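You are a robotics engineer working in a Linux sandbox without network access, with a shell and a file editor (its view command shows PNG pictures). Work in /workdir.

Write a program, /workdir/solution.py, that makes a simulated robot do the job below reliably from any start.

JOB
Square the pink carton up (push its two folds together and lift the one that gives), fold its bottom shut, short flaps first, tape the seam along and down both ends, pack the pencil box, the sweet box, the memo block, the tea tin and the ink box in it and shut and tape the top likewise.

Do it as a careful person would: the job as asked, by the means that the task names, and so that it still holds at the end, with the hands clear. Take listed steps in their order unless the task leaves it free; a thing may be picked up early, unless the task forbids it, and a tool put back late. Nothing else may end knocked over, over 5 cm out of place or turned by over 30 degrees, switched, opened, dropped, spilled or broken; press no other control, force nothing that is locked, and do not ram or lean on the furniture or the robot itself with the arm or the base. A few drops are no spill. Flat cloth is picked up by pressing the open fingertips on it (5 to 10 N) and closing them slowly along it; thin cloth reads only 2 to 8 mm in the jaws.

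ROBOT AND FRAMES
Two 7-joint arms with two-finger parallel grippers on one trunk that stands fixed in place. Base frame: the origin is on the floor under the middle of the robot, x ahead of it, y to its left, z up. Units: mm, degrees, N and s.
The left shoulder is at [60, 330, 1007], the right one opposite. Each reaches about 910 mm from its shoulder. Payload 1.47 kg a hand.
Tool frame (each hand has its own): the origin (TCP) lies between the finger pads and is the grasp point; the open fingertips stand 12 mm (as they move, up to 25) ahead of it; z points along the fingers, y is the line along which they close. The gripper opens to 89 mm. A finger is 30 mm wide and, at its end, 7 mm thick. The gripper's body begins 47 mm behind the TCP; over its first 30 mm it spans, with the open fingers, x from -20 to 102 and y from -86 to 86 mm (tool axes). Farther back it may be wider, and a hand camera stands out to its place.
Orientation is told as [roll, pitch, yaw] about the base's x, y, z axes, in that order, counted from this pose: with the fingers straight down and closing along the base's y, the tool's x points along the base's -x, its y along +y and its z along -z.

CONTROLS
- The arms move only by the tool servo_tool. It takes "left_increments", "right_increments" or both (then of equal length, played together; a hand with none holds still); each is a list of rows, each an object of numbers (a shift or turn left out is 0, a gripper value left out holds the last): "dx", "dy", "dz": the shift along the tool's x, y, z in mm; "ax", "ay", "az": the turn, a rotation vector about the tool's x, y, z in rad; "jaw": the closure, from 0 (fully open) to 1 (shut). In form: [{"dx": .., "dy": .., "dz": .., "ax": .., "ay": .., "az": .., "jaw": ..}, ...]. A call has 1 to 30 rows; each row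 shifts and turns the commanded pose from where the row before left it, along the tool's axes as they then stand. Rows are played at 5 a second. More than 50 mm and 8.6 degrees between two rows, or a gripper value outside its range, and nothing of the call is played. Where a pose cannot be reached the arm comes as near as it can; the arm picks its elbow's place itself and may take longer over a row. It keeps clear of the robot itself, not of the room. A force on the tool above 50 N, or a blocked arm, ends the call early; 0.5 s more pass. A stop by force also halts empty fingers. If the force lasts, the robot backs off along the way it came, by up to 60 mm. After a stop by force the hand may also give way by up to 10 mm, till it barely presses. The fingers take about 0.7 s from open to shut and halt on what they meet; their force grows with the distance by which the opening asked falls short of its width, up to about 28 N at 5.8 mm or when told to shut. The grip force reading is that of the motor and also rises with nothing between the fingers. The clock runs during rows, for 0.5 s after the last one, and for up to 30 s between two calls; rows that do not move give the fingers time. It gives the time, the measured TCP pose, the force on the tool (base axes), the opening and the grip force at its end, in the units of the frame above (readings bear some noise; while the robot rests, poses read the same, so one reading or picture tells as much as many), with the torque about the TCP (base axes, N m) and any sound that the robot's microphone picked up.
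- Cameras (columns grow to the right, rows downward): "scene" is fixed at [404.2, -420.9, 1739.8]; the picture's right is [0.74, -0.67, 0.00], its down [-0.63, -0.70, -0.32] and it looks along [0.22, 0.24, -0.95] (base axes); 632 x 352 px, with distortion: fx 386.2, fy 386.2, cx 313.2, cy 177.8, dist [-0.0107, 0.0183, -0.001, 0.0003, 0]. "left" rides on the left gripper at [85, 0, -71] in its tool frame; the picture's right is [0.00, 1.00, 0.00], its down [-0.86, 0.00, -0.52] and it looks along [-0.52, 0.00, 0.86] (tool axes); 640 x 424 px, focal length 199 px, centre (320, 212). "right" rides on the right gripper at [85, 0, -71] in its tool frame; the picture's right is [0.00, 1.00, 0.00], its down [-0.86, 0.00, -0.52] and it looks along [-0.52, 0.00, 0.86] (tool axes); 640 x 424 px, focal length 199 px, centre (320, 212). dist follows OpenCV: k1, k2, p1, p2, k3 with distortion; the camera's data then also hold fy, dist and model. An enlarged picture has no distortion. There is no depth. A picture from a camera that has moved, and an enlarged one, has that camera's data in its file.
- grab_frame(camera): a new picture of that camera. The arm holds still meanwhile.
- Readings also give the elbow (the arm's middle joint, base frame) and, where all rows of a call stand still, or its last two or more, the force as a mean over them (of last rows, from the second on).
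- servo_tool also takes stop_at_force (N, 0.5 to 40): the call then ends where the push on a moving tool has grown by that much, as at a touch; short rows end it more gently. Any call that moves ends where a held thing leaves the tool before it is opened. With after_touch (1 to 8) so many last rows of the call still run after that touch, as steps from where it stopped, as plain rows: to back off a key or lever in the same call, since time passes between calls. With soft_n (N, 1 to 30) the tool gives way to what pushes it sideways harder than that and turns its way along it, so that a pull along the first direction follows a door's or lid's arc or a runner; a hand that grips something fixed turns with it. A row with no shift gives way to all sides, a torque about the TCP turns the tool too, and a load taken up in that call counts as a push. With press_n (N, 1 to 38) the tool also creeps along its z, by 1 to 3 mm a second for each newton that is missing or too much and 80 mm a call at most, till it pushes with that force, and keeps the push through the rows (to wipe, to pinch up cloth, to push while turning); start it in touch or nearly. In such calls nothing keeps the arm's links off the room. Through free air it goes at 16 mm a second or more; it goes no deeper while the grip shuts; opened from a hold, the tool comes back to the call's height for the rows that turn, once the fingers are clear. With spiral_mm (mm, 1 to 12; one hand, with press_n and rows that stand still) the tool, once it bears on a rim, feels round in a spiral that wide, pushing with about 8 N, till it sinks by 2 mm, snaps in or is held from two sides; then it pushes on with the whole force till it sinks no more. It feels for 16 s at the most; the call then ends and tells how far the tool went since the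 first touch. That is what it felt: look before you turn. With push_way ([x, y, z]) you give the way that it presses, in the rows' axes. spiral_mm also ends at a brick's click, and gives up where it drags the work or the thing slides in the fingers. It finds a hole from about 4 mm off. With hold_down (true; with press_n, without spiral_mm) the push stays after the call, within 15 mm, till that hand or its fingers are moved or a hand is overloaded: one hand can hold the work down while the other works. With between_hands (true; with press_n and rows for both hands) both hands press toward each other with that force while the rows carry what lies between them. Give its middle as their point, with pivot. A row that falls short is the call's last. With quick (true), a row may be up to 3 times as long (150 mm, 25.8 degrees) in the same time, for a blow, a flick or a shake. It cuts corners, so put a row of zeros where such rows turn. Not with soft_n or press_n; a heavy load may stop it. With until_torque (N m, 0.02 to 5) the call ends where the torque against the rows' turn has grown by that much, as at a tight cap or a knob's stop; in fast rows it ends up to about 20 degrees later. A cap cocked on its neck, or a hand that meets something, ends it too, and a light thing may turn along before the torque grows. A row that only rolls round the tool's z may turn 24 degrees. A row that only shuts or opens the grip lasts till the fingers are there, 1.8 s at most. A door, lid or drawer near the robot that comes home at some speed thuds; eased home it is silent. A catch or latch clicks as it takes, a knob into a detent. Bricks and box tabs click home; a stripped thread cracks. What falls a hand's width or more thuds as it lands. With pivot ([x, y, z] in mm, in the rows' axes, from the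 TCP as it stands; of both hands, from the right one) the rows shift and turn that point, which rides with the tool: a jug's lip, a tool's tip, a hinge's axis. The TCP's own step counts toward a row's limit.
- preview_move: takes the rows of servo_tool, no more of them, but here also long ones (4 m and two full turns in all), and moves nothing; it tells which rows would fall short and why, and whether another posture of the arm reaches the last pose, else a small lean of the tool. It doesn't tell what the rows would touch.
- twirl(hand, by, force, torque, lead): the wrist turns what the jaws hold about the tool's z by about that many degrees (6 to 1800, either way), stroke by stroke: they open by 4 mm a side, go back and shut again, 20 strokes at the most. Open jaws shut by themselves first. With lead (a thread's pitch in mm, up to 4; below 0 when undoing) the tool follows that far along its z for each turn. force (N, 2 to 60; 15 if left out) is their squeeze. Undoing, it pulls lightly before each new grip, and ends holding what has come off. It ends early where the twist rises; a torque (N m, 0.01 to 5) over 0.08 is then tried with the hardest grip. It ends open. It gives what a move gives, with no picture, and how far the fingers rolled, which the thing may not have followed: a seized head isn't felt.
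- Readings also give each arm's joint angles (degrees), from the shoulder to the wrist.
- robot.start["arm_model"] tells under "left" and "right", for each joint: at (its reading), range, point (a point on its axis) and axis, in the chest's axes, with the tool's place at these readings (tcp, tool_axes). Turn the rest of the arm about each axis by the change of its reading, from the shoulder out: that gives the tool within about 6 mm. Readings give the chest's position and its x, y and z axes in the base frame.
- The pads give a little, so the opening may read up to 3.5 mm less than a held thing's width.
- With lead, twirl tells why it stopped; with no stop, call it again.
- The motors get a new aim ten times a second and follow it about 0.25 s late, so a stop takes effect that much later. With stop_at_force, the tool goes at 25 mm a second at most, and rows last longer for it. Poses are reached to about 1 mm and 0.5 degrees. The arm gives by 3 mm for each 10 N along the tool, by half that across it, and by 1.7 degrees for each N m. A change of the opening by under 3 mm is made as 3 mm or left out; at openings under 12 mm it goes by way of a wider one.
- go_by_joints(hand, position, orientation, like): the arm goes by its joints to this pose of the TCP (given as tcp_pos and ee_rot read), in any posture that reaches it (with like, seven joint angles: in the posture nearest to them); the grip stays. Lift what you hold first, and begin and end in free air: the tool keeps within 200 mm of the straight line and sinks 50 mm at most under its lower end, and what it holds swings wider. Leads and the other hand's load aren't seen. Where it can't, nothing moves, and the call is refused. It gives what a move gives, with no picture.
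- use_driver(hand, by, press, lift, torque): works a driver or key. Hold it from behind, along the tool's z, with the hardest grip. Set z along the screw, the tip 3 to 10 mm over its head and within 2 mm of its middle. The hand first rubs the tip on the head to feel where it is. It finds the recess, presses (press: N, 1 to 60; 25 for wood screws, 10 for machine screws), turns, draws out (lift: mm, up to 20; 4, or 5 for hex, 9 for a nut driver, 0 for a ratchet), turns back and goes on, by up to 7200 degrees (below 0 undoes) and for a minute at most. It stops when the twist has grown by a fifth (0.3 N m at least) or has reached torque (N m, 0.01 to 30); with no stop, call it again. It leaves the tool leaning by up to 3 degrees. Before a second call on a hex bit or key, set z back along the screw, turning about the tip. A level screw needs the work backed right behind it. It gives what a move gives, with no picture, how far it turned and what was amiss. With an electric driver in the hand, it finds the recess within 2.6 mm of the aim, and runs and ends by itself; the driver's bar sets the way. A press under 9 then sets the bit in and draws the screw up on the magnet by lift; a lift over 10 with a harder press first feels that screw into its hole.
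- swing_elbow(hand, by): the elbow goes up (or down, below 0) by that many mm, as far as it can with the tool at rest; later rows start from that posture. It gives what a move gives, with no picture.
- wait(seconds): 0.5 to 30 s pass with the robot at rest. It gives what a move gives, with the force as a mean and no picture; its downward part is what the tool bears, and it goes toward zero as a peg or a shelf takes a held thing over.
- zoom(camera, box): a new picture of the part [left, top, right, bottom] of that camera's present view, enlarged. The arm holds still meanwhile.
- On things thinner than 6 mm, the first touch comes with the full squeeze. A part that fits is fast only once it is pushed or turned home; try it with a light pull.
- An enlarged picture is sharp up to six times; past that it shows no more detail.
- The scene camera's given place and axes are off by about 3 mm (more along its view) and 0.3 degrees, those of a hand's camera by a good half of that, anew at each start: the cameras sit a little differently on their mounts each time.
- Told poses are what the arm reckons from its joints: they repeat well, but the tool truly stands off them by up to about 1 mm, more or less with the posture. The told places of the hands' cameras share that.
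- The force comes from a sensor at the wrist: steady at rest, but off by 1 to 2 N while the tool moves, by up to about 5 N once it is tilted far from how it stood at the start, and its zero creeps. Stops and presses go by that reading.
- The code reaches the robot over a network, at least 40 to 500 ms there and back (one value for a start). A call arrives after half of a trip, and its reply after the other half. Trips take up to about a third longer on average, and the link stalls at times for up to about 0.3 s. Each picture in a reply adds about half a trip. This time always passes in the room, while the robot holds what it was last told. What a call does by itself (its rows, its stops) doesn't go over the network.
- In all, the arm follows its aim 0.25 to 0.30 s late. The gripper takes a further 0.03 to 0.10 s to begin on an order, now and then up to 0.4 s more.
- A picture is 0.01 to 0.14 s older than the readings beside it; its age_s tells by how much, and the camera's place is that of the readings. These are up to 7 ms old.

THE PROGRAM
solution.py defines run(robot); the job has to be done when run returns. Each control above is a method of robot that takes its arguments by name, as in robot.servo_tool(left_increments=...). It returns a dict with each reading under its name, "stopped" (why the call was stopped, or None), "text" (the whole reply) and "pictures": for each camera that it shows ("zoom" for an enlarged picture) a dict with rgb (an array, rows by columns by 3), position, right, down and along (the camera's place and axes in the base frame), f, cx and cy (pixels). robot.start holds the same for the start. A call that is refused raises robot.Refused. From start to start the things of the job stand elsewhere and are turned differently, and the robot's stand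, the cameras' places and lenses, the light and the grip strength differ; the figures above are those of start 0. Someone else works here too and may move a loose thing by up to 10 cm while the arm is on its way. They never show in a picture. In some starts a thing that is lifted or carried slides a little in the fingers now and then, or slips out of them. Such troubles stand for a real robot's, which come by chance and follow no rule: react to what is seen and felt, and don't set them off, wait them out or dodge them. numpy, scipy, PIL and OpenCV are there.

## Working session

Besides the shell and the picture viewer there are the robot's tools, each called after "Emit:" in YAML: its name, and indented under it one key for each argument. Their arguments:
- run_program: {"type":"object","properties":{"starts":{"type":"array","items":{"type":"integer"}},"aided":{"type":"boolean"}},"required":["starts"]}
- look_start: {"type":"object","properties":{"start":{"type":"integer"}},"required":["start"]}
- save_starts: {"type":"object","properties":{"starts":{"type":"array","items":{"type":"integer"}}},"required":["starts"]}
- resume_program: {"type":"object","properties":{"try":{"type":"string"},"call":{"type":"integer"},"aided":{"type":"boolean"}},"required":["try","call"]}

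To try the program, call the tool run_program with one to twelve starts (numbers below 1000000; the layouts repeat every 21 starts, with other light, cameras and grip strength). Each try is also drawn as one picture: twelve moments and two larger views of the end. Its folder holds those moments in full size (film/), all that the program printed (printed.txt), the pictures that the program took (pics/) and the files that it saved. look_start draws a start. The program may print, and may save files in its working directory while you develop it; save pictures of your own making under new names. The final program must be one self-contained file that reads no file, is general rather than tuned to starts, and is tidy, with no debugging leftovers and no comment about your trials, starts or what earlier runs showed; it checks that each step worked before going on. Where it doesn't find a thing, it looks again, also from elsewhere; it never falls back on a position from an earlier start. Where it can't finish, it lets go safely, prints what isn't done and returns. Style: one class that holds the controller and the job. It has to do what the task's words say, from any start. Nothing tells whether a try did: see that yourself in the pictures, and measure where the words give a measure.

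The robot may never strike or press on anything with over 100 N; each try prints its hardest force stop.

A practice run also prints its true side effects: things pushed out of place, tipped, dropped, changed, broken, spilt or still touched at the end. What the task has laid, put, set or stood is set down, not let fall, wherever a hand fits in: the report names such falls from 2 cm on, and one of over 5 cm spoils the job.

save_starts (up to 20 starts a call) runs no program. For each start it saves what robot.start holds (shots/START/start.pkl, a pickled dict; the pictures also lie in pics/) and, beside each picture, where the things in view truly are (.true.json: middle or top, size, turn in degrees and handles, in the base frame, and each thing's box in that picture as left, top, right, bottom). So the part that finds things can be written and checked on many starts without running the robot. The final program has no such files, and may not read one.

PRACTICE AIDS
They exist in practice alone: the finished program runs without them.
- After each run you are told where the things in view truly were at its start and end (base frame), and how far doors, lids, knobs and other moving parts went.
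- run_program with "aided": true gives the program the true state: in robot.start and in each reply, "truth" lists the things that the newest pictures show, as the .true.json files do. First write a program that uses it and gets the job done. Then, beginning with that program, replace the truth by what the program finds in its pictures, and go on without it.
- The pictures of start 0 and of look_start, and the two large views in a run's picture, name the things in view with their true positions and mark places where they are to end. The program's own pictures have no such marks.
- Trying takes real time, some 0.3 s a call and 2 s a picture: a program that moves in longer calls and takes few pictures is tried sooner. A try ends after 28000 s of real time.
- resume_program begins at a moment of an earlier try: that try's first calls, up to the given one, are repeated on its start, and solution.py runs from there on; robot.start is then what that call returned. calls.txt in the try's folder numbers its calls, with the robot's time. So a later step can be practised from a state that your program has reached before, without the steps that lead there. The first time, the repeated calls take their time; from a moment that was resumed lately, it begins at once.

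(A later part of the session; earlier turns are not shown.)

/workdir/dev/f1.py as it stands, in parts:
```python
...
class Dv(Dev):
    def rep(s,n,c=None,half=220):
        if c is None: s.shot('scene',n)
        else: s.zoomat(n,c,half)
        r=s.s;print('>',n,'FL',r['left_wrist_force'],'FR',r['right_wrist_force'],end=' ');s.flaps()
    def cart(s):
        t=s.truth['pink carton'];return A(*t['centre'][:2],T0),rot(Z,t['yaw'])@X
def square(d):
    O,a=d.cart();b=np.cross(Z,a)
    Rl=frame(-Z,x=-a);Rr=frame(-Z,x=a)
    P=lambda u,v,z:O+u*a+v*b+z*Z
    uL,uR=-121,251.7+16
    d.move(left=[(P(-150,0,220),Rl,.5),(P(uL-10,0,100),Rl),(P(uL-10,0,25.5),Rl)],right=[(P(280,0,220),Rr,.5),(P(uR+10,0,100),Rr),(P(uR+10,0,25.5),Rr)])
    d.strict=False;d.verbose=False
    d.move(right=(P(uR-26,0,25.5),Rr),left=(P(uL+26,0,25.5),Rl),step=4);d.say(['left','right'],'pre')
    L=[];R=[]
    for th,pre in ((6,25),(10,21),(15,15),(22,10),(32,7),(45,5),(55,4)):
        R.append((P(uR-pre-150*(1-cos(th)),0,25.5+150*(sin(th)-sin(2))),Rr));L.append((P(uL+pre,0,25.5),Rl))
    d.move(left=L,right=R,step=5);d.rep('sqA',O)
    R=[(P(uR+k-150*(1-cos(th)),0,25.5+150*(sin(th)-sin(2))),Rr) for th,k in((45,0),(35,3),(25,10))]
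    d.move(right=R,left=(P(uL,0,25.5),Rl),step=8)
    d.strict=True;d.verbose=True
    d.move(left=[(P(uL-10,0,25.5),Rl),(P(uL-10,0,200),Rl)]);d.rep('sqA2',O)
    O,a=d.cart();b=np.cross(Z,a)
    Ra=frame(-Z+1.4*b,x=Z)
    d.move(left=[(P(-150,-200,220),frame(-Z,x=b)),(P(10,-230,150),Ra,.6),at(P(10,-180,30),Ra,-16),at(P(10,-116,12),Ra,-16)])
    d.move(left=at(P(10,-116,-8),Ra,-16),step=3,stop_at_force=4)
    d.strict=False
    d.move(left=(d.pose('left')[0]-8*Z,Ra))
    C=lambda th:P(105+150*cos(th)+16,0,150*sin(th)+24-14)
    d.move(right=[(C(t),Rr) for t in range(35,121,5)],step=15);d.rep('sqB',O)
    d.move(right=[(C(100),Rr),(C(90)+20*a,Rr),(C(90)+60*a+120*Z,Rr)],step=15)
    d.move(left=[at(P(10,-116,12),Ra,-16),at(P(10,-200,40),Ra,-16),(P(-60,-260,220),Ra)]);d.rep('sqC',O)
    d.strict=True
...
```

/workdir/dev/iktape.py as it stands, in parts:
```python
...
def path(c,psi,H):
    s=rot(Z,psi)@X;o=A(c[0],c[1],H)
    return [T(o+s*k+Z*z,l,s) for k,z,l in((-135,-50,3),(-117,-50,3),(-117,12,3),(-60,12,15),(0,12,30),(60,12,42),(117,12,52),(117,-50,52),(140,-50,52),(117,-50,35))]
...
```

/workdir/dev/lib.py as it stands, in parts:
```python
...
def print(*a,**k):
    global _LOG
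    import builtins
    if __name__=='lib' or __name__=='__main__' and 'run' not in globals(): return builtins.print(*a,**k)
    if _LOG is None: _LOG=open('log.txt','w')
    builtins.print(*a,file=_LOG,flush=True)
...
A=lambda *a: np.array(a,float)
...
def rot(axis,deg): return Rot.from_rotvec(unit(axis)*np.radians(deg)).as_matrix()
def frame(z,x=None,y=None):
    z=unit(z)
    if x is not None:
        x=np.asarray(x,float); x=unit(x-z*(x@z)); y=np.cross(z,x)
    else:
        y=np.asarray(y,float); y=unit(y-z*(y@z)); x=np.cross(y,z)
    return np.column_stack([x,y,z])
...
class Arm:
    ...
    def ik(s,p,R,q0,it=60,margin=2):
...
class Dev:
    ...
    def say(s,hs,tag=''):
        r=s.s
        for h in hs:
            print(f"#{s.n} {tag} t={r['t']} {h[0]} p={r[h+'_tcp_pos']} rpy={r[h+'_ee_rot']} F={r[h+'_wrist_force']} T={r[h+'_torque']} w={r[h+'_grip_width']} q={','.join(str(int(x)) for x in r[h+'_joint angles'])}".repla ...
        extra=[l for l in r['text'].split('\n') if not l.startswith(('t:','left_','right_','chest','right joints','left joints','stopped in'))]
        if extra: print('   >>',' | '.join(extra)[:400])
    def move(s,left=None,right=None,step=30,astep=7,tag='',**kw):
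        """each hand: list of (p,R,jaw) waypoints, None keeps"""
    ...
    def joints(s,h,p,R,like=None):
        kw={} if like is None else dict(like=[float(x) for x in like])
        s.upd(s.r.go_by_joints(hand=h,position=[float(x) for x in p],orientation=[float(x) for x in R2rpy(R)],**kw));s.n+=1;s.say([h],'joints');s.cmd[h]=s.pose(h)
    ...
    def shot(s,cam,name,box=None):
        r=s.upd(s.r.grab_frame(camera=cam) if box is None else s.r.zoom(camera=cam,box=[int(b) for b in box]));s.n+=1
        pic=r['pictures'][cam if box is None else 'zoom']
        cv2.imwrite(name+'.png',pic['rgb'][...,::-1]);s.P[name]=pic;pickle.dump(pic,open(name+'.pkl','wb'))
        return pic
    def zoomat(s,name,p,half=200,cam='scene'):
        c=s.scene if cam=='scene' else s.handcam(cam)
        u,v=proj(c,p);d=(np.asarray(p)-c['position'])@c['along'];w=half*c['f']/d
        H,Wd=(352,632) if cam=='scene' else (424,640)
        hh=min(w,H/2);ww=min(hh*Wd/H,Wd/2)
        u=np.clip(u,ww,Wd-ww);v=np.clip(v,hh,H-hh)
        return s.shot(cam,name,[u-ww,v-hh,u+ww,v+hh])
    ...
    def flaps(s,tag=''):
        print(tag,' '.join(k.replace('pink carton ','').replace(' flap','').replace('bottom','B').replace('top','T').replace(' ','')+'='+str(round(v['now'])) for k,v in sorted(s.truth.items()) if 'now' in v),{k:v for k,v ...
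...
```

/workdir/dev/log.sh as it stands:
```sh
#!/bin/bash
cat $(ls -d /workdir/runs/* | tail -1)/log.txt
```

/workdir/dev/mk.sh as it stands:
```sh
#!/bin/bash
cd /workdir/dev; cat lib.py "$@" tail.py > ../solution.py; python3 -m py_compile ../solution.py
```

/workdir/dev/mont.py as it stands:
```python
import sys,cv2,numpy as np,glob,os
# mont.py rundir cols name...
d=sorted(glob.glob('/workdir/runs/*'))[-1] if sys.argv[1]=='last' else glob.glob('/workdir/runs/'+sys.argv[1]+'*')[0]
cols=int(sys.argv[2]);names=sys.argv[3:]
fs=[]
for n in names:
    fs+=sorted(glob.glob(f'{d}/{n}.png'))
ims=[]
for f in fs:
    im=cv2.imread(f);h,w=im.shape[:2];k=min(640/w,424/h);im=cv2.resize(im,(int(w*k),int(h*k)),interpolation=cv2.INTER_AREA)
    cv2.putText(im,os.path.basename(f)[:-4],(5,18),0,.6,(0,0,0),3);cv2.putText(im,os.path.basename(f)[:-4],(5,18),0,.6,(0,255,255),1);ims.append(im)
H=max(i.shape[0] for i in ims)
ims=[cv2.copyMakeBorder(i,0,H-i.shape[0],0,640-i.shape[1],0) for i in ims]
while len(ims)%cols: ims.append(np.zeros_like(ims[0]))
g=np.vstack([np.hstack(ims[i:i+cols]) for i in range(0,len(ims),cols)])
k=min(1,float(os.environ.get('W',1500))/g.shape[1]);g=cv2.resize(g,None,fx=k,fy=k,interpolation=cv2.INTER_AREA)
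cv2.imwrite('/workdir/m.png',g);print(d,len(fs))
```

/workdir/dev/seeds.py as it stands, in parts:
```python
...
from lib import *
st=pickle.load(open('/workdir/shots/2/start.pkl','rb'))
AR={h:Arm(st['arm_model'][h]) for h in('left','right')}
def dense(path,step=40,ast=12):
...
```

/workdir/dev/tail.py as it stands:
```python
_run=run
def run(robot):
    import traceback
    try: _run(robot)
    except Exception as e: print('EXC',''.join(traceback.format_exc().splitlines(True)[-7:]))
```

```bash
cd /workdir && dev/log.sh | cut -c1-230; python3 dev/mont.py last 3 look sqA sqA2 sqB sqC
```

```text
#1  t=3.5 l p=[421.5 399.2 1031.3] rpy=[-0.1 0.1 -69.2] F=[0.3 0.1 0.1] T=[-0.01 0.04 0.0] w=88.8 q=-33,-22,19,127,7,74,93 
#1  t=3.5 r p=[448.5 -323.4 1021.9] rpy=[-0.1 -0.3 64.8] F=[-0.3 -0.1 0.0] T=[0.02 -0.05 0.01] w=88.8 q=141,-109,-26,115,-82,154,-175 
   >> right hand out of reach, approached as far as the arm can: row 10 (row 10: the arm would meet the robot's body; short by 13.0 mm and 4.0 degrees)
   !! left off by 75.7 mm 20.8 deg
EXC   File "solution.py", line 196, in run
    d.move(left=(A(450,330,1020),frame(-Z,x=Y)),right=(A(450,-400,1020),frame(-Z,x=-Y)))
    ~~~~~~^^^^^^^^^^^^^^^^^^^^^^^^^^^^^^^^^^^^^^^^^^^^^^^^^^^^^^^^^^^^^^^^^^^^^^^^^^^^^^
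  File "solution.py", line 121, in move
    if s.strict and e>10: raise Stop()
                          ^^^^^^^^^^^^
<run_path>.Stop
Traceback (most recent call last):
  File "/workdir/dev/mont.py", line 12, in <module>
    H=max(i.shape[0] for i in ims)
ValueError: max() iterable argument is empty
```

View /workdir/m.png

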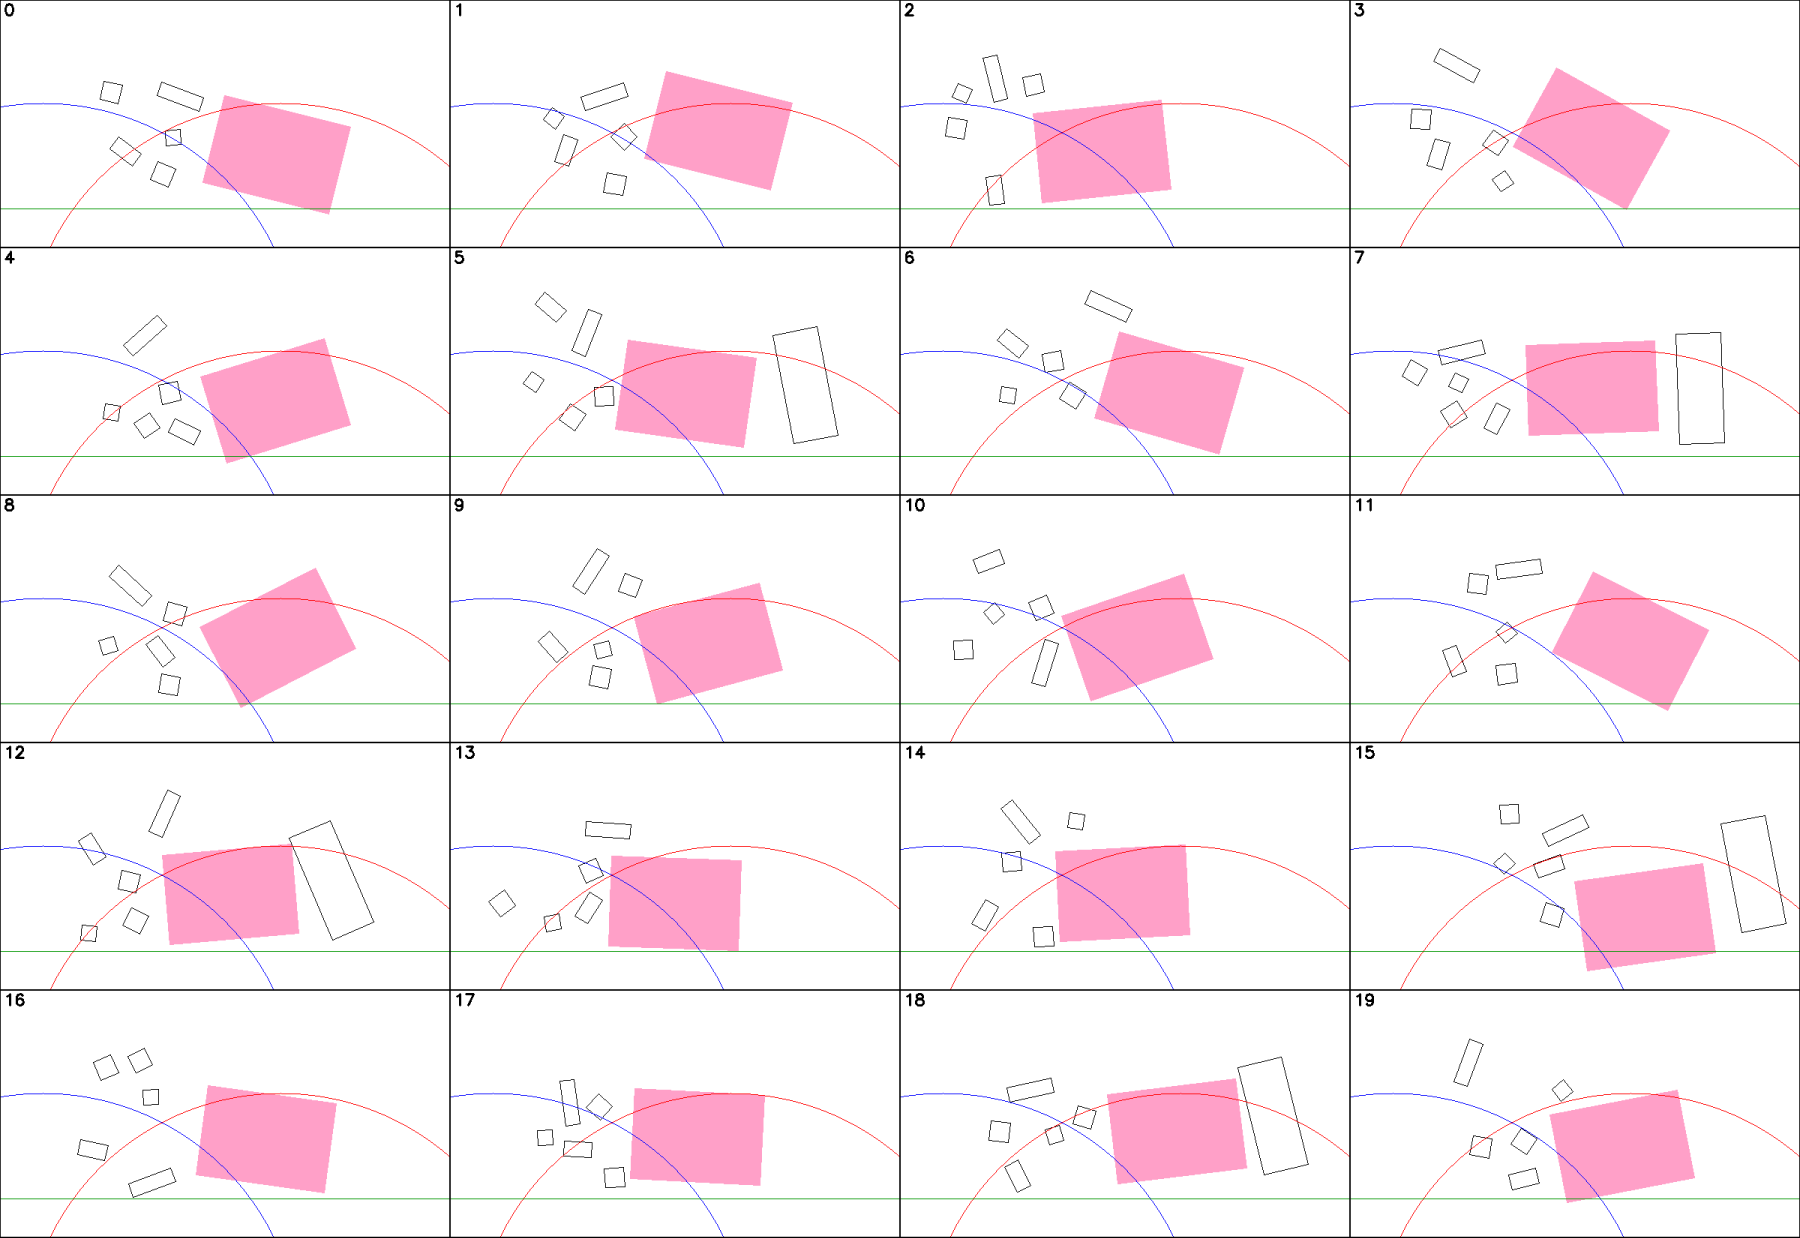

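```bash
cd /workdir && sed -i 's/^H=max(i.shape\[0\] for i in ims)/if not ims: cv2.imwrite("\/workdir\/m.png",np.zeros((8,8,3),np.uint8));sys.exit()\nH=max(i.shape[0] for i in ims)/' dev/mont.py && cat > dev/f0.py <<'EOF'
T0=740.
sin=lambda t:np.sin(np.radians(t));cos=lambda t:np.cos(np.radians(t))
def at(p,R,x=0,z=24,y=0): return (np.asarray(p,float)-R@A(x,y,z),R)
def dense(path,step=50,ast=15):
    out=[path[0][:2]]
    for w,w2 in zip(path,path[1:]):
        (p,R),(p2,R2)=w[:2],w2[:2]
        rv=Rot.from_matrix(R.T@R2).as_rotvec();n=int(max(1,np.linalg.norm(p2-p)/step,np.degrees(np.linalg.norm(rv))/ast))
        out+=[(p+(p2-p)*k/n,R@Rot.from_rotvec(rv*k/n).as_matrix()) for k in range(1,n+1)]
    return out
def plan(arm,path,qnow=None):
    D=dense(path);best=None;seen=[]
    for up in ((10,20,0,100),(-35,35,45,110),(-60,60,80,120)):
        for w in ((0,60),(80,60),(-80,60),(0,-40),(80,-50),(-80,-50)):
            for q7 in (-110,0,110):
                q,e=arm.ik(*D[0],A(*up,*w,q7),it=40,margin=5)
                if e>1 or any(np.abs(q-s).max()<20 for s in seen): continue
                seen.append(q);Q=[];E=0
                for p,R in D:
                    q,e=arm.ik(p,R,q,it=25,margin=4);Q.append(q);E=max(E,e)
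                    if e>30: break
                Q=np.array(Q);m=np.minimum(Q-arm.rng[:,0],arm.rng[:,1]-Q).min()
                sing=np.abs(Q[:,5]).min() if (Q[:,5]>0).all() or (Q[:,5]<0).all() else 0
                score=min(m,35)+min(sing,30)-5*max(E-1,0)-.15*np.abs(Q[:,2]).max()-.3*max(0,-Q[:,1].min()-20)
                if best is None or score>best[0]: best=(score,Q[0],m,sing,E)
    return best
class Dv(Dev):
    def __init__(s,robot):
        super().__init__(robot)
        m=robot.start.get('arm_model') or MODEL
        s.arm={h:Arm(m[h]) for h in m}
    def goto(s,h,path):
        b=plan(s.arm[h],path);print('  plan',h,'q',b[1].astype(int),'margin',int(b[2]),'sing',int(b[3]),'err',int(b[4]))
        s.joints(h,path[0][0],path[0][1],like=b[1])
    def rep(s,n,c=None,half=220):
        if c is None: s.shot('scene',n)
        else: s.zoomat(n,c,half)
        r=s.s;print('>',n,'FL',r['left_wrist_force'],'FR',r['right_wrist_force'],end=' ');s.flaps()
    def cart(s):
        t=s.truth['pink carton'];return A(*t['centre'][:2],T0),rot(Z,t['yaw'])@X
EOF
python3 - <<'EOF'
import pickle
st=pickle.load(open('/workdir/shots/2/start.pkl','rb'))
open('/workdir/dev/f0.py','a').write('MODEL='+repr(st['arm_model'])+'\n')
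print(st['arm_model'].keys())
s=open('/workdir/dev/f1.py').read()
s=s[s.index('def square'):]
s=s.replace("    d.move(left=(A(450,330,1020),frame(-Z,x=Y)),right=(A(450,-400,1020),frame(-Z,x=-Y)))\n","    d.goto('left',[(A(450,330,1020),frame(-Z,x=Y))]);d.goto('right',[(A(450,-400,1020),frame(-Z,x=-Y))])\n")
open('/workdir/dev/f1.py','w').write(s)
EOF
dev/mk.sh f0.py f1.py
```

```text
dict_keys(['left', 'right'])
```

Emit:
run_program:
  starts: [2]
  aided: true

```text
start 2: the program ran to its end; ended at 53 s after 19 calls; force stops 0; side effects: none; picture: runs/021_start2/film.png
truly, at the start (base frame, mm): pink carton middle [630.0, -36.0, 742.0], turned -84.0 degrees; pencil box middle [842.0, 185.0, 751.0], turned 14.0 degrees; pink carton inside top [586.0, -41.0, 818.0], turned -84.0 degrees; sweet box middle [531.0, 186.0, 753.0], turned 8.0 degrees; memo block middle [824.0, 79.0, 755.0], turned -78.0 degrees; tea tin middle [704.0, 294.0, 759.0], turned -9.0 degrees; ink box middle [801.0, 277.0, 760.0], turned -114.0 degrees; pink carton back bottom flap middle [558.0, -195.0, 751.0], turned to 0.0 degrees (shut 90.0, open 0.0); pink carton front bottom flap middle [542.0, -46.0, 742.0], turned to 0.0 degrees (shut 90.0, open 0.0); pink carton left bottom flap middle [543.0, -16.0, 748.0], turned to 0.0 degrees (shut 90.0, open 0.0); pink carton back wall middle [647.0, -185.0, 751.0], turned to 178.0 degrees (shut 90.0, open 0.0); pink carton left wall middle [627.0, -6.0, 748.0], turned to 2.0 degrees (shut 90.0, open 0.0); pink carton back top flap middle [735.0, -176.0, 751.0], turned to 0.0 degrees (shut 90.0, open 0.0); pink carton left top flap middle [711.0, 3.0, 748.0], turned to 0.0 degrees (shut 90.0, open 0.0); pink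 carton front top flap middle [719.0, -27.0, 742.0], turned to 0.0 degrees (shut 90.0, open 0.0)
truly, at the end (base frame, mm): pink carton middle [652.0, -35.0, 742.0], turned -89.0 degrees; pencil box middle [842.0, 185.0, 751.0], turned 14.0 degrees; pink carton inside top [607.0, -36.0, 818.0], turned -89.0 degrees; sweet box middle [531.0, 186.0, 753.0], turned 8.0 degrees; memo block middle [824.0, 79.0, 755.0], turned -78.0 degrees; tea tin middle [704.0, 294.0, 759.0], turned -9.0 degrees; ink box middle [801.0, 277.0, 760.0], turned -114.0 degrees; pink carton back wall middle [655.0, -176.0, 797.0], turned to 160.1 degrees (shut 90.0, open 0.0); pink carton back bottom flap middle [566.0, -178.0, 797.0], turned to 0.0 degrees (shut 90.0, open 0.0); pink carton back top flap middle [744.0, -174.0, 797.0], turned to 0.0 degrees (shut 90.0, open 0.0); pink carton right wall middle [656.0, -211.0, 768.0], turned to 19.9 degrees (shut 90.0, open 0.0); pink carton right bottom flap middle [571.0, -213.0, 767.0], turned to -0.0 degrees (shut 90.0, open 0.0); pink carton right top flap middle [741.0, -209.0, 767.0], turned to -0.0 degrees (shut 90.0, open 0.0); pink carton left bottom flap middle [566.0, -2.0, 771.0], turned to 0.2 degrees (shut 90.0, open 0.0); pink carton front bottom flap middle [563.0, -37.0, 742.0], turned to 0.0 degrees (shut 90.0, open 0.0); pink carton left wall middle [651.0, 0.0, 771.0], turned to 19.9 degrees (shut 90.0, open 0.0)
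truly, parts that move: pink carton back bottom flap turns from 90 (shut) to 0 (open) degrees: 0 at the start, 0 to 0 on the way, 0 at the end; pink carton front bottom flap turns from 90 (shut) to 0 (open) degrees: 0 at the start, 0 to 0 on the way, 0 at the end; pink carton left bottom flap turns from 90 (shut) to 0 (open) degrees: 0 at the start, 0 to 0.2 on the way, 0.2 at the end; pink carton back wall turns from 90 (shut) to 0 (open) degrees: 178 at the start, 121.6 to 178 on the way, 160.1 at the end; pink carton left wall turns from 90 (shut) to 0 (open) degrees: 2 at the start, 2 to 58.4 on the way, 19.9 at the end; pink carton back top flap turns from 90 (shut) to 0 (open) degrees: 0 at the start, 0 to 0 on the way, 0 at the end; pink carton left top flap turns from 90 (shut) to 0 (open) degrees: 0 at the start, 0 to 0 on the way, 0 at the end; pink carton front top flap turns from 90 (shut) to 0 (open) degrees: 0 at the start, 0 to 0 on the way, 0 at the end
```

```bash
cd /workdir && dev/log.sh | cut -c1-230; python3 dev/mont.py last 3 look sqA sqA2 sqB sqC
```

```text
  plan left q [  8 -17  -7 125  -2  71  91] margin 55 sing 71 err 0
#1 joints t=2.4 l p=[449.8 329.8 1019.9] rpy=[-0.1 -0.1 -90.0] F=[0.1 0.0 0.0] T=[0.0 0.03 -0.01] w=88.8 q=6,-17,-5,125,-1,71,91 
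  plan right q [  2 -16 -11 124  -3  71  82] margin 56 sing 71 err 0
#2 joints t=8.2 r p=[449.5 -400.2 1020.2] rpy=[-0.2 -0.1 90.1] F=[0.0 0.1 0.1] T=[-0.01 0.0 0.0] w=88.8 q=2,-16,-11,124,-3,71,82 
> look FL [0.1, 0.0, 0.0] FR [0.0, 0.1, 0.1]
 backB=0 backT=0 backwall=178 frontB=0 frontT=0 leftB=0 leftT=0 leftwall=2 {'centre': [630.0, -36.0, 742.0], 'yaw': -84.0, 'tilt': 0}
{'name': 'blue tape gun', 'centre': [689.0, -463.0, 769.0], 'size': [307.0, 125.0, 58.0], 'yaw': 5.0, 'tilt': 0, 'foot_top_z': [740.0, 798.0], 'handles': [[597.0, -488.0, 769.0]]}
#4  t=13.1 l p=[617.7 94.9 766.6] rpy=[0.0 -0.1 -84.1] F=[0.4 -0.1 0.2] T=[0.02 0.05 0.0] w=44.1 q=20,40,3,93,-2,45,120 
#4  t=13.1 r p=[659.0 -312.2 764.9] rpy=[0.3 -0.2 96.1] F=[-0.7 0.5 2.7] T=[-0.07 -0.07 0.01] w=44.1 q=6,39,-5,95,5,45,82 
#5 pre t=15.7 l p=[624.0 83.2 765.0] rpy=[-0.4 2.2 -84.1] F=[-6.8 29.1 8.7] T=[0.49 0.32 -0.83] w=45.1 q=22,43,1,88,-4,49,122 
#5 pre t=15.7 r p=[657.0 -303.8 765.4] rpy=[0.2 1.8 94.9] F=[3.1 -28.2 0.9] T=[-0.42 -0.09 0.35] w=44.1 q=9,39,-7,95,4,45,85 
> sqA FL [-0.3, 4.3, -0.8] FR [-0.1, -3.9, 2.2]
 backB=0 backT=0 backwall=122 frontB=0 frontT=0 leftB=0 leftT=0 leftwall=58 rightB=0 rightT=0 rightwall=58 {'centre': [632.0, -37.0, 742.0], 'yaw': -84.0, 'tilt': 0}
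#10  t=29.8 l p=[616.4 94.6 940.3] rpy=[0.2 0.1 -84.0] F=[-0.1 0.0 -0.1] T=[0.0 -0.01 0.0] w=44.1 q=21,27,2,84,-1,68,119 
> sqA2 FL [-0.1, 0.0, -0.1] FR [-0.2, -0.1, 0.1]
 backB=0 backT=0 backwall=159 frontB=0 frontT=0 leftB=0 leftT=0 leftwall=21 rightB=0 rightT=0 rightwall=21 {'centre': [631.0, -36.0, 742.0], 'yaw': -84.0, 'tilt': 0}
#12  t=36.7 l p=[507.3 -58.5 777.9] rpy=[-0.1 54.4 -173.9] F=[0.2 0.6 -1.0] T=[-0.03 -0.09 -0.06] w=35.9 q=29,37,26,115,-102,56,138 
#13  t=38.9 l p=[507.5 -58.3 766.4] rpy=[0.0 54.4 -173.9] F=[0.3 0.8 -0.5] T=[-0.03 -0.05 -0.06] w=35.9 q=29,38,26,114,-104,57,139 stopped in row 7 (left hand): the force on th
#14  t=40.5 l p=[507.9 -60.3 766.3] rpy=[0.1 55.4 -173.9] F=[-1.6 2.0 10.9] T=[0.02 -0.13 0.01] w=31.3 q=30,39,25,114,-104,57,140 
#15  t=45.1 r p=[636.9 -81.8 879.5] rpy=[0.2 0.1 95.9] F=[0.1 -0.2 0.0] T=[0.03 0.0 0.0] w=44.1 q=25,35,-3,81,2,63,106 
> sqB FL [-1.4, 0.3, 11.3] FR [0.1, -0.2, 0.0]
 backB=0 backT=0 backwall=160 frontB=0 frontT=0 leftB=0 leftT=0 leftwall=20 rightB=0 rightT=0 rightwall=21 {'centre': [652.0, -35.0, 742.0], 'yaw': -89.0, 'tilt': 0}
#17  t=49.9 r p=[651.0 -215.3 1018.9] rpy=[0.3 0.0 95.8] F=[-0.1 -0.1 -0.4] T=[0.02 -0.03 0.01] w=44.1 q=15,26,-6,73,3,80,93 
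#18  t=52.7 l p=[365.8 -3.0 959.5] rpy=[-0.2 54.8 -174.3] F=[0.5 0.4 -1.0] T=[-0.01 -0.07 -0.03] w=35.3 q=29,-11,35,141,-66,49,118 
> sqC FL [0.5, 0.4, -1.0] FR [-0.1, 0.3, -0.1]
 backB=0 backT=0 backwall=160 frontB=0 frontT=0 leftB=0 leftT=0 leftwall=20 rightB=0 rightT=0 rightwall=21 {'centre': [652.0, -35.0, 742.0], 'yaw': -89.0, 'tilt': 0}
/workdir/runs/021_start2 5
```

View /workdir/m.png

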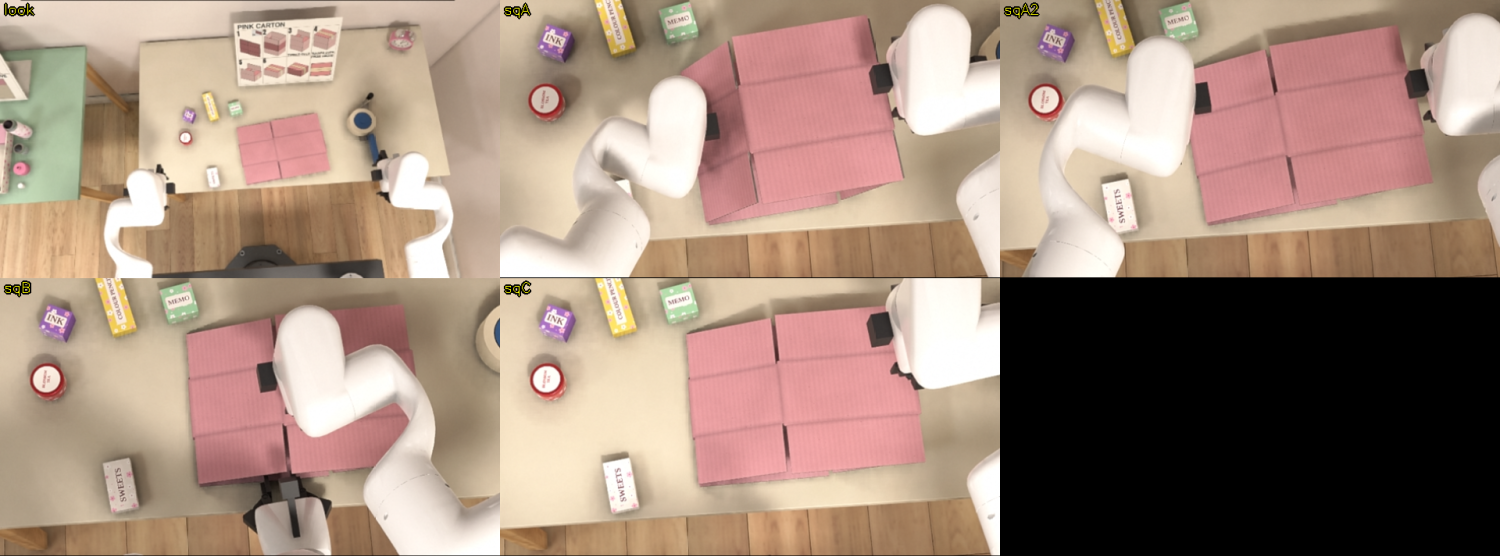

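```bash
cd /workdir && cat > dev/f1.py <<'EOF'
def square(d):
    O,a=d.cart();b=np.cross(Z,a)
    Rl=frame(-Z,x=-a);Rr=frame(-Z,x=a)
    P=lambda u,v,z:O+u*a+v*b+z*Z
    uL,uR=-121,251.7+16
    d.move(left=[(P(-150,0,220),Rl,.5),(P(uL-10,0,100),Rl),(P(uL-10,0,26.5),Rl)],right=[(P(280,0,220),Rr,.5),(P(uR+10,0,100),Rr),(P(uR+10,0,26.5),Rr)])
    d.strict=False;d.verbose=False
    d.move(right=(P(uR-26,0,26.5),Rr),left=(P(uL+26,0,26.5),Rl),step=4);d.say(['left','right'],'pre')
    L=[];R=[]
    arc=lambda th,pre,v=0,dz=0:(P(uR-pre-150*(1-cos(th)),v,26.5+dz+150*(sin(th)-sin(2))),Rr)
    for th,pre in ((6,25),(10,21),(15,15),(22,10),(32,7),(45,5),(55,4),(65,3)):
        R.append(arc(th,pre));L.append((P(uL+pre,0,26.5),Rl))
    d.move(left=L,right=R,step=5);d.rep('sqA',O)
    d.move(right=[arc(55,0),arc(45,0),arc(35,-3),arc(25,-8),arc(15,-10)],left=(P(uL,0,26.5),Rl),step=8)
    d.strict=True;d.verbose=True
    d.move(left=[(P(uL-10,0,26.5),Rl),(P(uL-10,0,200),Rl)]);d.rep('sqA2',O)
    Ra=frame(-Z*cos(65)+sin(65)*b,x=Z)
    d.move(left=[(P(-150,-200,220),frame(-Z,x=b)),(P(20,-230,150),Ra,.6),at(P(20,-170,12),Ra,-16),at(P(20,-112,10),Ra,-16)])
    d.move(left=at(P(20,-112,-8),Ra,-16),step=3,stop_at_force=4)
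    d.strict=False
    d.move(left=(d.pose('left')[0]-14*Z,Ra));d.rep('sqA3',O)
    d.move(right=[arc(15,-10,-20)]+[arc(t,0,-20,-min(14,(t-15)/3)) for t in range(20,61,5)],step=8);d.rep('sqB0',O)
    d.move(right=[arc(t,0,-20,-14) for t in range(65,119,4)],step=10);d.rep('sqB',O)
    d.move(right=[arc(105,0,-20,-14),arc(90,-15,-20,-14),arc(90,-60,0,120)],step=15)
    d.move(left=[at(P(20,-112,12),Ra,-16),at(P(20,-200,30),Ra,-16),(P(-60,-260,220),Ra)]);d.rep('sqC',O)
    d.strict=True
def sq(c,n,half,phi,ax):
    R=rot(ax,phi)@frame(-n*cos(30)-Z*sin(30),x=Z)
    return at(c+n*half,R,16)
def flip(d,c0,n,half,h0,c1,n1,h1,phis=(-40,50),jaw=.4,name='flip'):
    N={'left':1,'right':-1}
    yaw=np.degrees(np.arctan2(np.cross(n,n1)[2],n@n1))
    def pose(h,k,gap,z):
        m=rot(Z,yaw*k)@n
        return sq(c0+(c1-c0)*k+z*Z,m*N[h],half+gap,phis[0]+(phis[1]-phis[0])*k,m)
    lift=[(0,h0),(0,h0+20),(.15,152),(.3,160),(.5,162),(.7,160),(.85,152),(1,h1+15),(1,h1+.5)]
    for h in N: d.goto(h,[pose(h,0,110,260),pose(h,0,70,h0)]+[pose(h,k,0,z) for k,z in lift]+[pose(h,1,90,260)])
    d.move(**{h:[pose(h,0,75,h0+40)+(jaw,),pose(h,0,50,h0)] for h in N})
    d.strict=False
    d.move(**{h:pose(h,0,-5,h0) for h in N},step=5);d.rep(name+'0',c0+80*Z)
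    d.move(**{h:[pose(h,k,-5,z) for k,z in lift[1:5]] for h in N},step=12,astep=4);d.rep(name+'1',c0+80*Z)
    d.move(**{h:[pose(h,k,-5,z) for k,z in lift[5:]] for h in N},step=8,astep=4);d.rep(name+'2',c0+80*Z)
    d.move(**{h:[pose(h,1,8,h1)] for h in N},step=4)
    d.strict=True
    d.move(**{h:[pose(h,1,40,h1),pose(h,1,110,280)] for h in N});d.rep(name+'3',c0+80*Z)
def run(robot):
    d=Dv(robot)
    d.goto('left',[(A(450,330,1020),frame(-Z,x=Y))]);d.goto('right',[(A(450,-400,1020),frame(-Z,x=-Y))])
    d.rep('look')
    square(d)
    O,a=d.cart()
    flip(d,O,-a,105,75,A(600,-40,T0),Y,125.5)
EOF
dev/mk.sh f0.py f1.py
```

```text
(no output)
```

Emit:
run_program:
  starts: [2]
  aided: true

```text
start 2: the program ran to its end; ended at 94 s after 34 calls; force stops 0; side effects: none; picture: runs/022_start2/film.png
truly, at the start (base frame, mm): pink carton middle [630.0, -36.0, 742.0], turned -84.0 degrees; pencil box middle [842.0, 185.0, 751.0], turned 14.0 degrees; pink carton inside top [586.0, -41.0, 818.0], turned -84.0 degrees; sweet box middle [531.0, 186.0, 753.0], turned 8.0 degrees; memo block middle [824.0, 79.0, 755.0], turned -78.0 degrees; tea tin middle [704.0, 294.0, 759.0], turned -9.0 degrees; ink box middle [801.0, 277.0, 760.0], turned -114.0 degrees; pink carton back bottom flap middle [558.0, -195.0, 751.0], turned to 0.0 degrees (shut 90.0, open 0.0); pink carton front bottom flap middle [542.0, -46.0, 742.0], turned to 0.0 degrees (shut 90.0, open 0.0); pink carton left bottom flap middle [543.0, -16.0, 748.0], turned to 0.0 degrees (shut 90.0, open 0.0); pink carton back wall middle [647.0, -185.0, 751.0], turned to 178.0 degrees (shut 90.0, open 0.0); pink carton left wall middle [627.0, -6.0, 748.0], turned to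 2.0 degrees (shut 90.0, open 0.0); pink carton back top flap middle [735.0, -176.0, 751.0], turned to 0.0 degrees (shut 90.0, open 0.0); pink carton left top flap middle [711.0, 3.0, 748.0], turned to 0.0 degrees (shut 90.0, open 0.0); pink carton front top flap middle [719.0, -27.0, 742.0], turned to 0.0 degrees (shut 90.0, open 0.0)
truly, at the end (base frame, mm): pink carton middle [200.0, 188.0, 46.0], turned -47.0 degrees; pencil box middle [842.0, 185.0, 751.0], turned 14.0 degrees; pink carton inside top [215.0, 202.0, -41.0], turned -47.0 degrees; sweet box middle [531.0, 186.0, 753.0], turned 8.0 degrees; memo block middle [824.0, 79.0, 755.0], turned -78.0 degrees; tea tin middle [704.0, 294.0, 759.0], turned -9.0 degrees; ink box middle [801.0, 277.0, 760.0], turned -114.0 degrees; blue tape gun middle [689.0, -463.0, 769.0], turned 5.0 degrees
truly, parts that move: pink carton back bottom flap turns from 90 (shut) to 0 (open) degrees: 0 at the start, 0 to 0.5 on the way, 0.2 at the end; pink carton front bottom flap turns from 90 (shut) to 0 (open) degrees: 0 at the start, 0 to 0 on the way, -0 at the end; pink carton left bottom flap turns from 90 (shut) to 0 (open) degrees: 0 at the start, 0 to 0.5 on the way, -0 at the end; pink carton back wall turns from 90 (shut) to 0 (open) degrees: 178 at the start, 177.2 to 178 on the way, 177.2 at the end; pink carton left wall turns from 90 (shut) to 0 (open) degrees: 2 at the start, 2 to 2.8 on the way, 2.8 at the end; pink carton back top flap turns from 90 (shut) to 0 (open) degrees: 0 at the start, 0 to 0.2 on the way, 0.2 at the end; pink carton left top flap turns from 90 (shut) to 0 (open) degrees: 0 at the start, 0 to 0.1 on the way, 0.1 at the end; pink carton front top flap turns from 90 (shut) to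 0 (open) degrees: 0 at the start, 0 to 0.2 on the way, 0.2 at the end
```

```bash
cd /workdir && dev/log.sh | cut -c1-200; python3 dev/mont.py last 3 sqA sqA3 sqB0 sqB sqC 'flip?'
```

```text
  plan left q [  8 -17  -7 125  -2  71  91] margin 55 sing 71 err 0
#1 joints t=2.3 l p=[450.3 329.8 1019.5] rpy=[-0.2 -0.1 -90.0] F=[0.2 0.0 0.0] T=[0.0 0.04 0.0] w=88.8 q=6,-16,-6,125,-1,71,91 
  plan right q [  2 -16 -11 124  -3  71  82] margin 56 sing 71 err 0
#2 joints t=8.0 r p=[450.3 -399.8 1020.1] rpy=[0.0 0.2 90.0] F=[-0.2 -0.1 0.2] T=[0.02 -0.02 0.01] w=88.8 q=2,-16,-11,124,-3,71,82 
> look FL [0.0, 0.0, 0.1] FR [-0.2, -0.1, 0.2]
 backB=0 backT=0 backwall=178 frontB=0 frontT=0 leftB=0 leftT=0 leftwall=2 {'centre': [630.0, -36.0, 742.0], 'yaw': -84.0, 'tilt': 0}
#4  t=13.0 l p=[617.6 94.8 768.0] rpy=[0.5 0.3 -84.1] F=[0.3 -0.1 0.3] T=[0.0 0.04 0.0] w=44.1 q=20,40,3,94,-3,45,121 
#4  t=13.0 r p=[658.8 -311.5 766.4] rpy=[0.0 -0.4 95.9] F=[-0.1 0.1 0.5] T=[-0.01 -0.02 0.01] w=44.1 q=6,39,-5,95,5,45,82 
#5 pre t=15.6 l p=[623.6 83.4 767.6] rpy=[-0.2 2.1 -84.1] F=[-6.3 29.4 8.3] T=[0.53 0.34 -0.79] w=45.1 q=22,42,2,88,-4,49,122 
#5 pre t=15.6 r p=[657.3 -303.5 767.3] rpy=[-0.1 1.6 95.0] F=[3.3 -28.9 0.0] T=[-0.49 0.0 0.41] w=44.1 q=9,39,-7,96,4,44,85 
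> sqA FL [-4.0, 28.9, 6.8] FR [3.1, -38.4, 16.6]
 backB=0 backT=0 backwall=178 frontB=0 frontT=0 leftB=0 leftT=0 leftwall=2 rightB=0 rightT=0 rightwall=2 {'centre': [634.0, -4.0, 784.0], 'yaw': -84.0, 'tilt': 24}
#10  t=32.0 l p=[616.1 94.7 939.4] rpy=[0.1 -0.1 -84.0] F=[0.0 -0.1 -0.3] T=[0.02 0.01 0.0] w=44.1 q=21,27,2,84,-1,67,119 
> sqA2 FL [0.0, -0.1, -0.3] FR [0.0, 0.1, 0.0]
 backB=0 backT=0 backwall=178 frontB=0 frontT=0 leftB=0 leftT=0 leftwall=2 rightB=0 rightT=0 rightwall=2 {'centre': [631.0, -35.0, 742.0], 'yaw': -84.0, 'tilt': 0}
#12  t=39.5 l p=[505.8 -69.4 774.4] rpy=[0.3 64.9 -173.6] F=[0.5 0.6 -0.9] T=[-0.01 -0.09 -0.06] w=35.9 q=32,42,27,114,-110,69,145 
#13  t=41.1 l p=[505.7 -68.8 768.6] rpy=[0.3 64.9 -173.7] F=[0.4 0.6 -1.4] T=[0.01 -0.05 -0.07] w=35.9 q=33,43,27,113,-111,69,146 stopped in row 4 (left hand): the force on th
#14  t=42.8 l p=[508.7 -71.2 765.8] rpy=[1.0 66.3 -172.9] F=[-4.2 3.8 18.7] T=[0.22 -0.25 0.02] w=44.7 q=34,44,26,112,-112,71,147 
> sqA3 FL [-4.2, 3.8, 18.7] FR [-0.1, 0.2, 0.0]
 backB=0 backT=0 backwall=178 frontB=0 frontT=0 leftB=0 leftT=0 leftwall=2 rightB=0 rightT=0 rightwall=2 {'centre': [646.0, -36.0, 742.0], 'yaw': -86.0, 'tilt': 0}
#16  t=48.6 r p=[629.9 -229.9 877.7] rpy=[0.0 -0.2 96.1] F=[-0.1 -0.2 -0.2] T=[0.04 -0.03 0.01] w=44.1 q=15,25,-6,97,3,56,91 
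> sqB0 FL [-4.1, 3.3, 17.7] FR [-0.1, -0.2, -0.2]
 backB=0 backT=0 backwall=178 frontB=0 frontT=0 leftB=0 leftT=0 leftwall=2 rightB=0 rightT=0 rightwall=2 {'centre': [646.0, -36.0, 742.0], 'yaw': -86.0, 'tilt': 0}
#18  t=55.6 r p=[614.7 -88.2 881.3] rpy=[0.0 -0.2 96.1] F=[-0.3 -0.2 -0.2] T=[0.03 -0.05 0.01] w=44.1 q=25,30,-2,89,1,59,106 
> sqB FL [-4.1, 3.5, 17.9] FR [-0.3, -0.2, -0.2]
 backB=0 backT=0 backwall=178 frontB=0 frontT=0 leftB=0 leftT=0 leftwall=2 rightB=0 rightT=0 rightwall=2 {'centre': [646.0, -36.0, 742.0], 'yaw': -86.0, 'tilt': 0}
#20  t=60.3 r p=[648.1 -214.1 1031.8] rpy=[0.0 -0.2 96.0] F=[-0.3 0.1 -0.2] T=[-0.01 -0.04 0.01] w=44.1 q=15,25,-6,72,3,82,93 
#21  t=61.6 l p=[461.8 -73.5 786.8] rpy=[0.3 65.2 -174.0] F=[0.2 0.3 -1.4] T=[0.02 -0.07 -0.05] w=34.9 q=35,38,29,119,-106,72,147 stopped in row 3 (left hand): the held thing 
> sqC FL [0.2, 0.3, -1.4] FR [-0.1, -0.1, 0.0]
 backB=0 backT=0 backwall=177 frontB=0 frontT=0 leftB=0 leftT=0 leftwall=3 rightB=0 rightT=0 rightwall=2 {'centre': [600.0, -38.0, 750.0], 'yaw': -85.0, 'tilt': 4}
  plan left q [ -85   66   92  135  -10   17 -110] margin 37 sing 0 err 0
#23 joints t=68.5 l p=[579.7 205.2 998.8] rpy=[-59.1 41.5 47.2] F=[0.3 1.4 0.6] T=[0.04 0.05 -0.13] w=34.9 q=-85,67,92,135,-12,17,-108 
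   >> heard: thud, thud
  plan right q [ -80   65   86  112    2   44 -128] margin 33 sing 20 err 0
#24 joints t=74.1 r p=[622.3 -280.9 999.1] rpy=[59.1 41.6 -37.1] F=[-1.0 -0.2 0.3] T=[-0.02 -0.05 -0.11] w=44.1 q=-80,65,87,112,1,44,-127 
#25  t=76.3 l p=[585.8 144.3 813.3] rpy=[-59.2 41.7 46.8] F=[0.2 1.6 0.6] T=[0.05 0.04 -0.1] w=52.7 q=-66,80,67,132,-21,-1,-120 
#25  t=76.3 r p=[617.4 -219.8 813.3] rpy=[59.3 41.7 -36.8] F=[-1.3 -0.6 0.1] T=[0.02 -0.08 -0.14] w=52.7 q=-70,79,70,117,-5,27,-139 
#26  t=79.4 l p=[589.9 89.7 813.8] rpy=[-59.1 41.7 46.9] F=[0.1 1.3 0.6] T=[0.05 0.04 -0.11] w=52.7 q=-56,79,66,130,-20,-8,-117 
#26  t=79.4 r p=[612.3 -165.9 813.1] rpy=[59.2 41.7 -36.9] F=[-0.9 -0.3 0.1] T=[0.02 -0.05 -0.09] w=52.7 q=-64,79,70,120,-6,19,-136 
> flip0 FL [0.1, 1.3, 0.6] FR [-0.9, -0.3, 0.1]
 backB=0 backT=0 backwall=177 frontB=0 frontT=0 leftB=0 leftT=0 leftwall=3 rightB=0 rightT=0 rightwall=2 {'centre': [200.0, 188.0, 46.0], 'yaw': -47.0, 'tilt': 163}
#28  t=84.0 l p=[594.7 89.6 900.6] rpy=[9.7 59.5 100.7] F=[0.0 1.2 0.9] T=[0.08 0.0 0.0] w=52.7 q=-53,61,74,112,3,35,-84 
#28  t=84.0 r p=[605.0 -167.6 899.7] rpy=[-9.7 59.6 -95.7] F=[-0.6 0.3 -0.2] T=[0.02 -0.05 -0.06] w=52.7 q=-55,58,69,104,9,52,-94 
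> flip1 FL [0.0, 1.2, 0.9] FR [-0.6, 0.3, -0.2]
 backB=0 backT=0 backwall=177 frontB=0 frontT=0 leftB=0 leftT=0 leftwall=3 rightB=0 rightT=0 rightwall=2 {'centre': [200.0, 188.0, 46.0], 'yaw': -47.0, 'tilt': 163}
#30  t=88.3 l p=[599.0 88.1 865.1] rpy=[67.0 33.9 142.8] F=[-0.5 0.7 1.1] T=[0.17 -0.09 0.12] w=52.7 q=-35,70,61,81,12,71,-56 
#30  t=88.3 r p=[598.5 -169.1 864.2] rpy=[-67.1 34.1 -142.7] F=[-0.1 -0.3 -0.2] T=[0.05 0.0 -0.02] w=52.7 q=-39,67,55,79,15,81,-61 
> flip2 FL [-0.5, 0.7, 1.1] FR [-0.1, -0.3, -0.2]
 backB=0 backT=0 backwall=177 frontB=0 frontT=0 leftB=0 leftT=0 leftwall=3 rightB=0 rightT=0 rightwall=2 {'centre': [200.0, 188.0, 46.0], 'yaw': -47.0, 'tilt': 163}
#32  t=90.5 l p=[599.3 101.3 864.6] rpy=[67.0 33.9 142.8] F=[-0.7 0.6 1.2] T=[0.18 -0.1 0.11] w=52.7 q=-36,70,60,81,11,73,-56 
#32  t=90.5 r p=[597.9 -182.2 863.1] rpy=[-67.0 34.1 -142.7] F=[-0.6 0.1 -0.2] T=[0.02 -0.01 -0.05] w=53.1 q=-40,67,54,79,15,82,-62 
#33  t=92.9 l p=[599.3 203.9 1018.9] rpy=[66.8 33.9 142.7] F=[-0.7 0.5 1.0] T=[0.18 -0.09 0.11] w=52.7 q=-46,59,66,74,16,92,-49 
#33  t=92.9 r p=[598.9 -285.1 1018.3] rpy=[-67.0 34.0 -142.8] F=[-1.0 -0.2 -0.6] T=[0.08 -0.01 -0.12] w=53.1 q=-46,59,58,65,19,103,-53 
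> flip3 FL [-0.7, 0.5, 1.0] FR [-1.0, -0.2, -0.6]
 backB=0 backT=0 backwall=177 frontB=0 frontT=0 leftB=0 leftT=0 leftwall=3 rightB=0 rightT=0 rightwall=2 {'centre': [200.0, 188.0, 46.0], 'yaw': -47.0, 'tilt': 163}
/workdir/runs/022_start2 9
```

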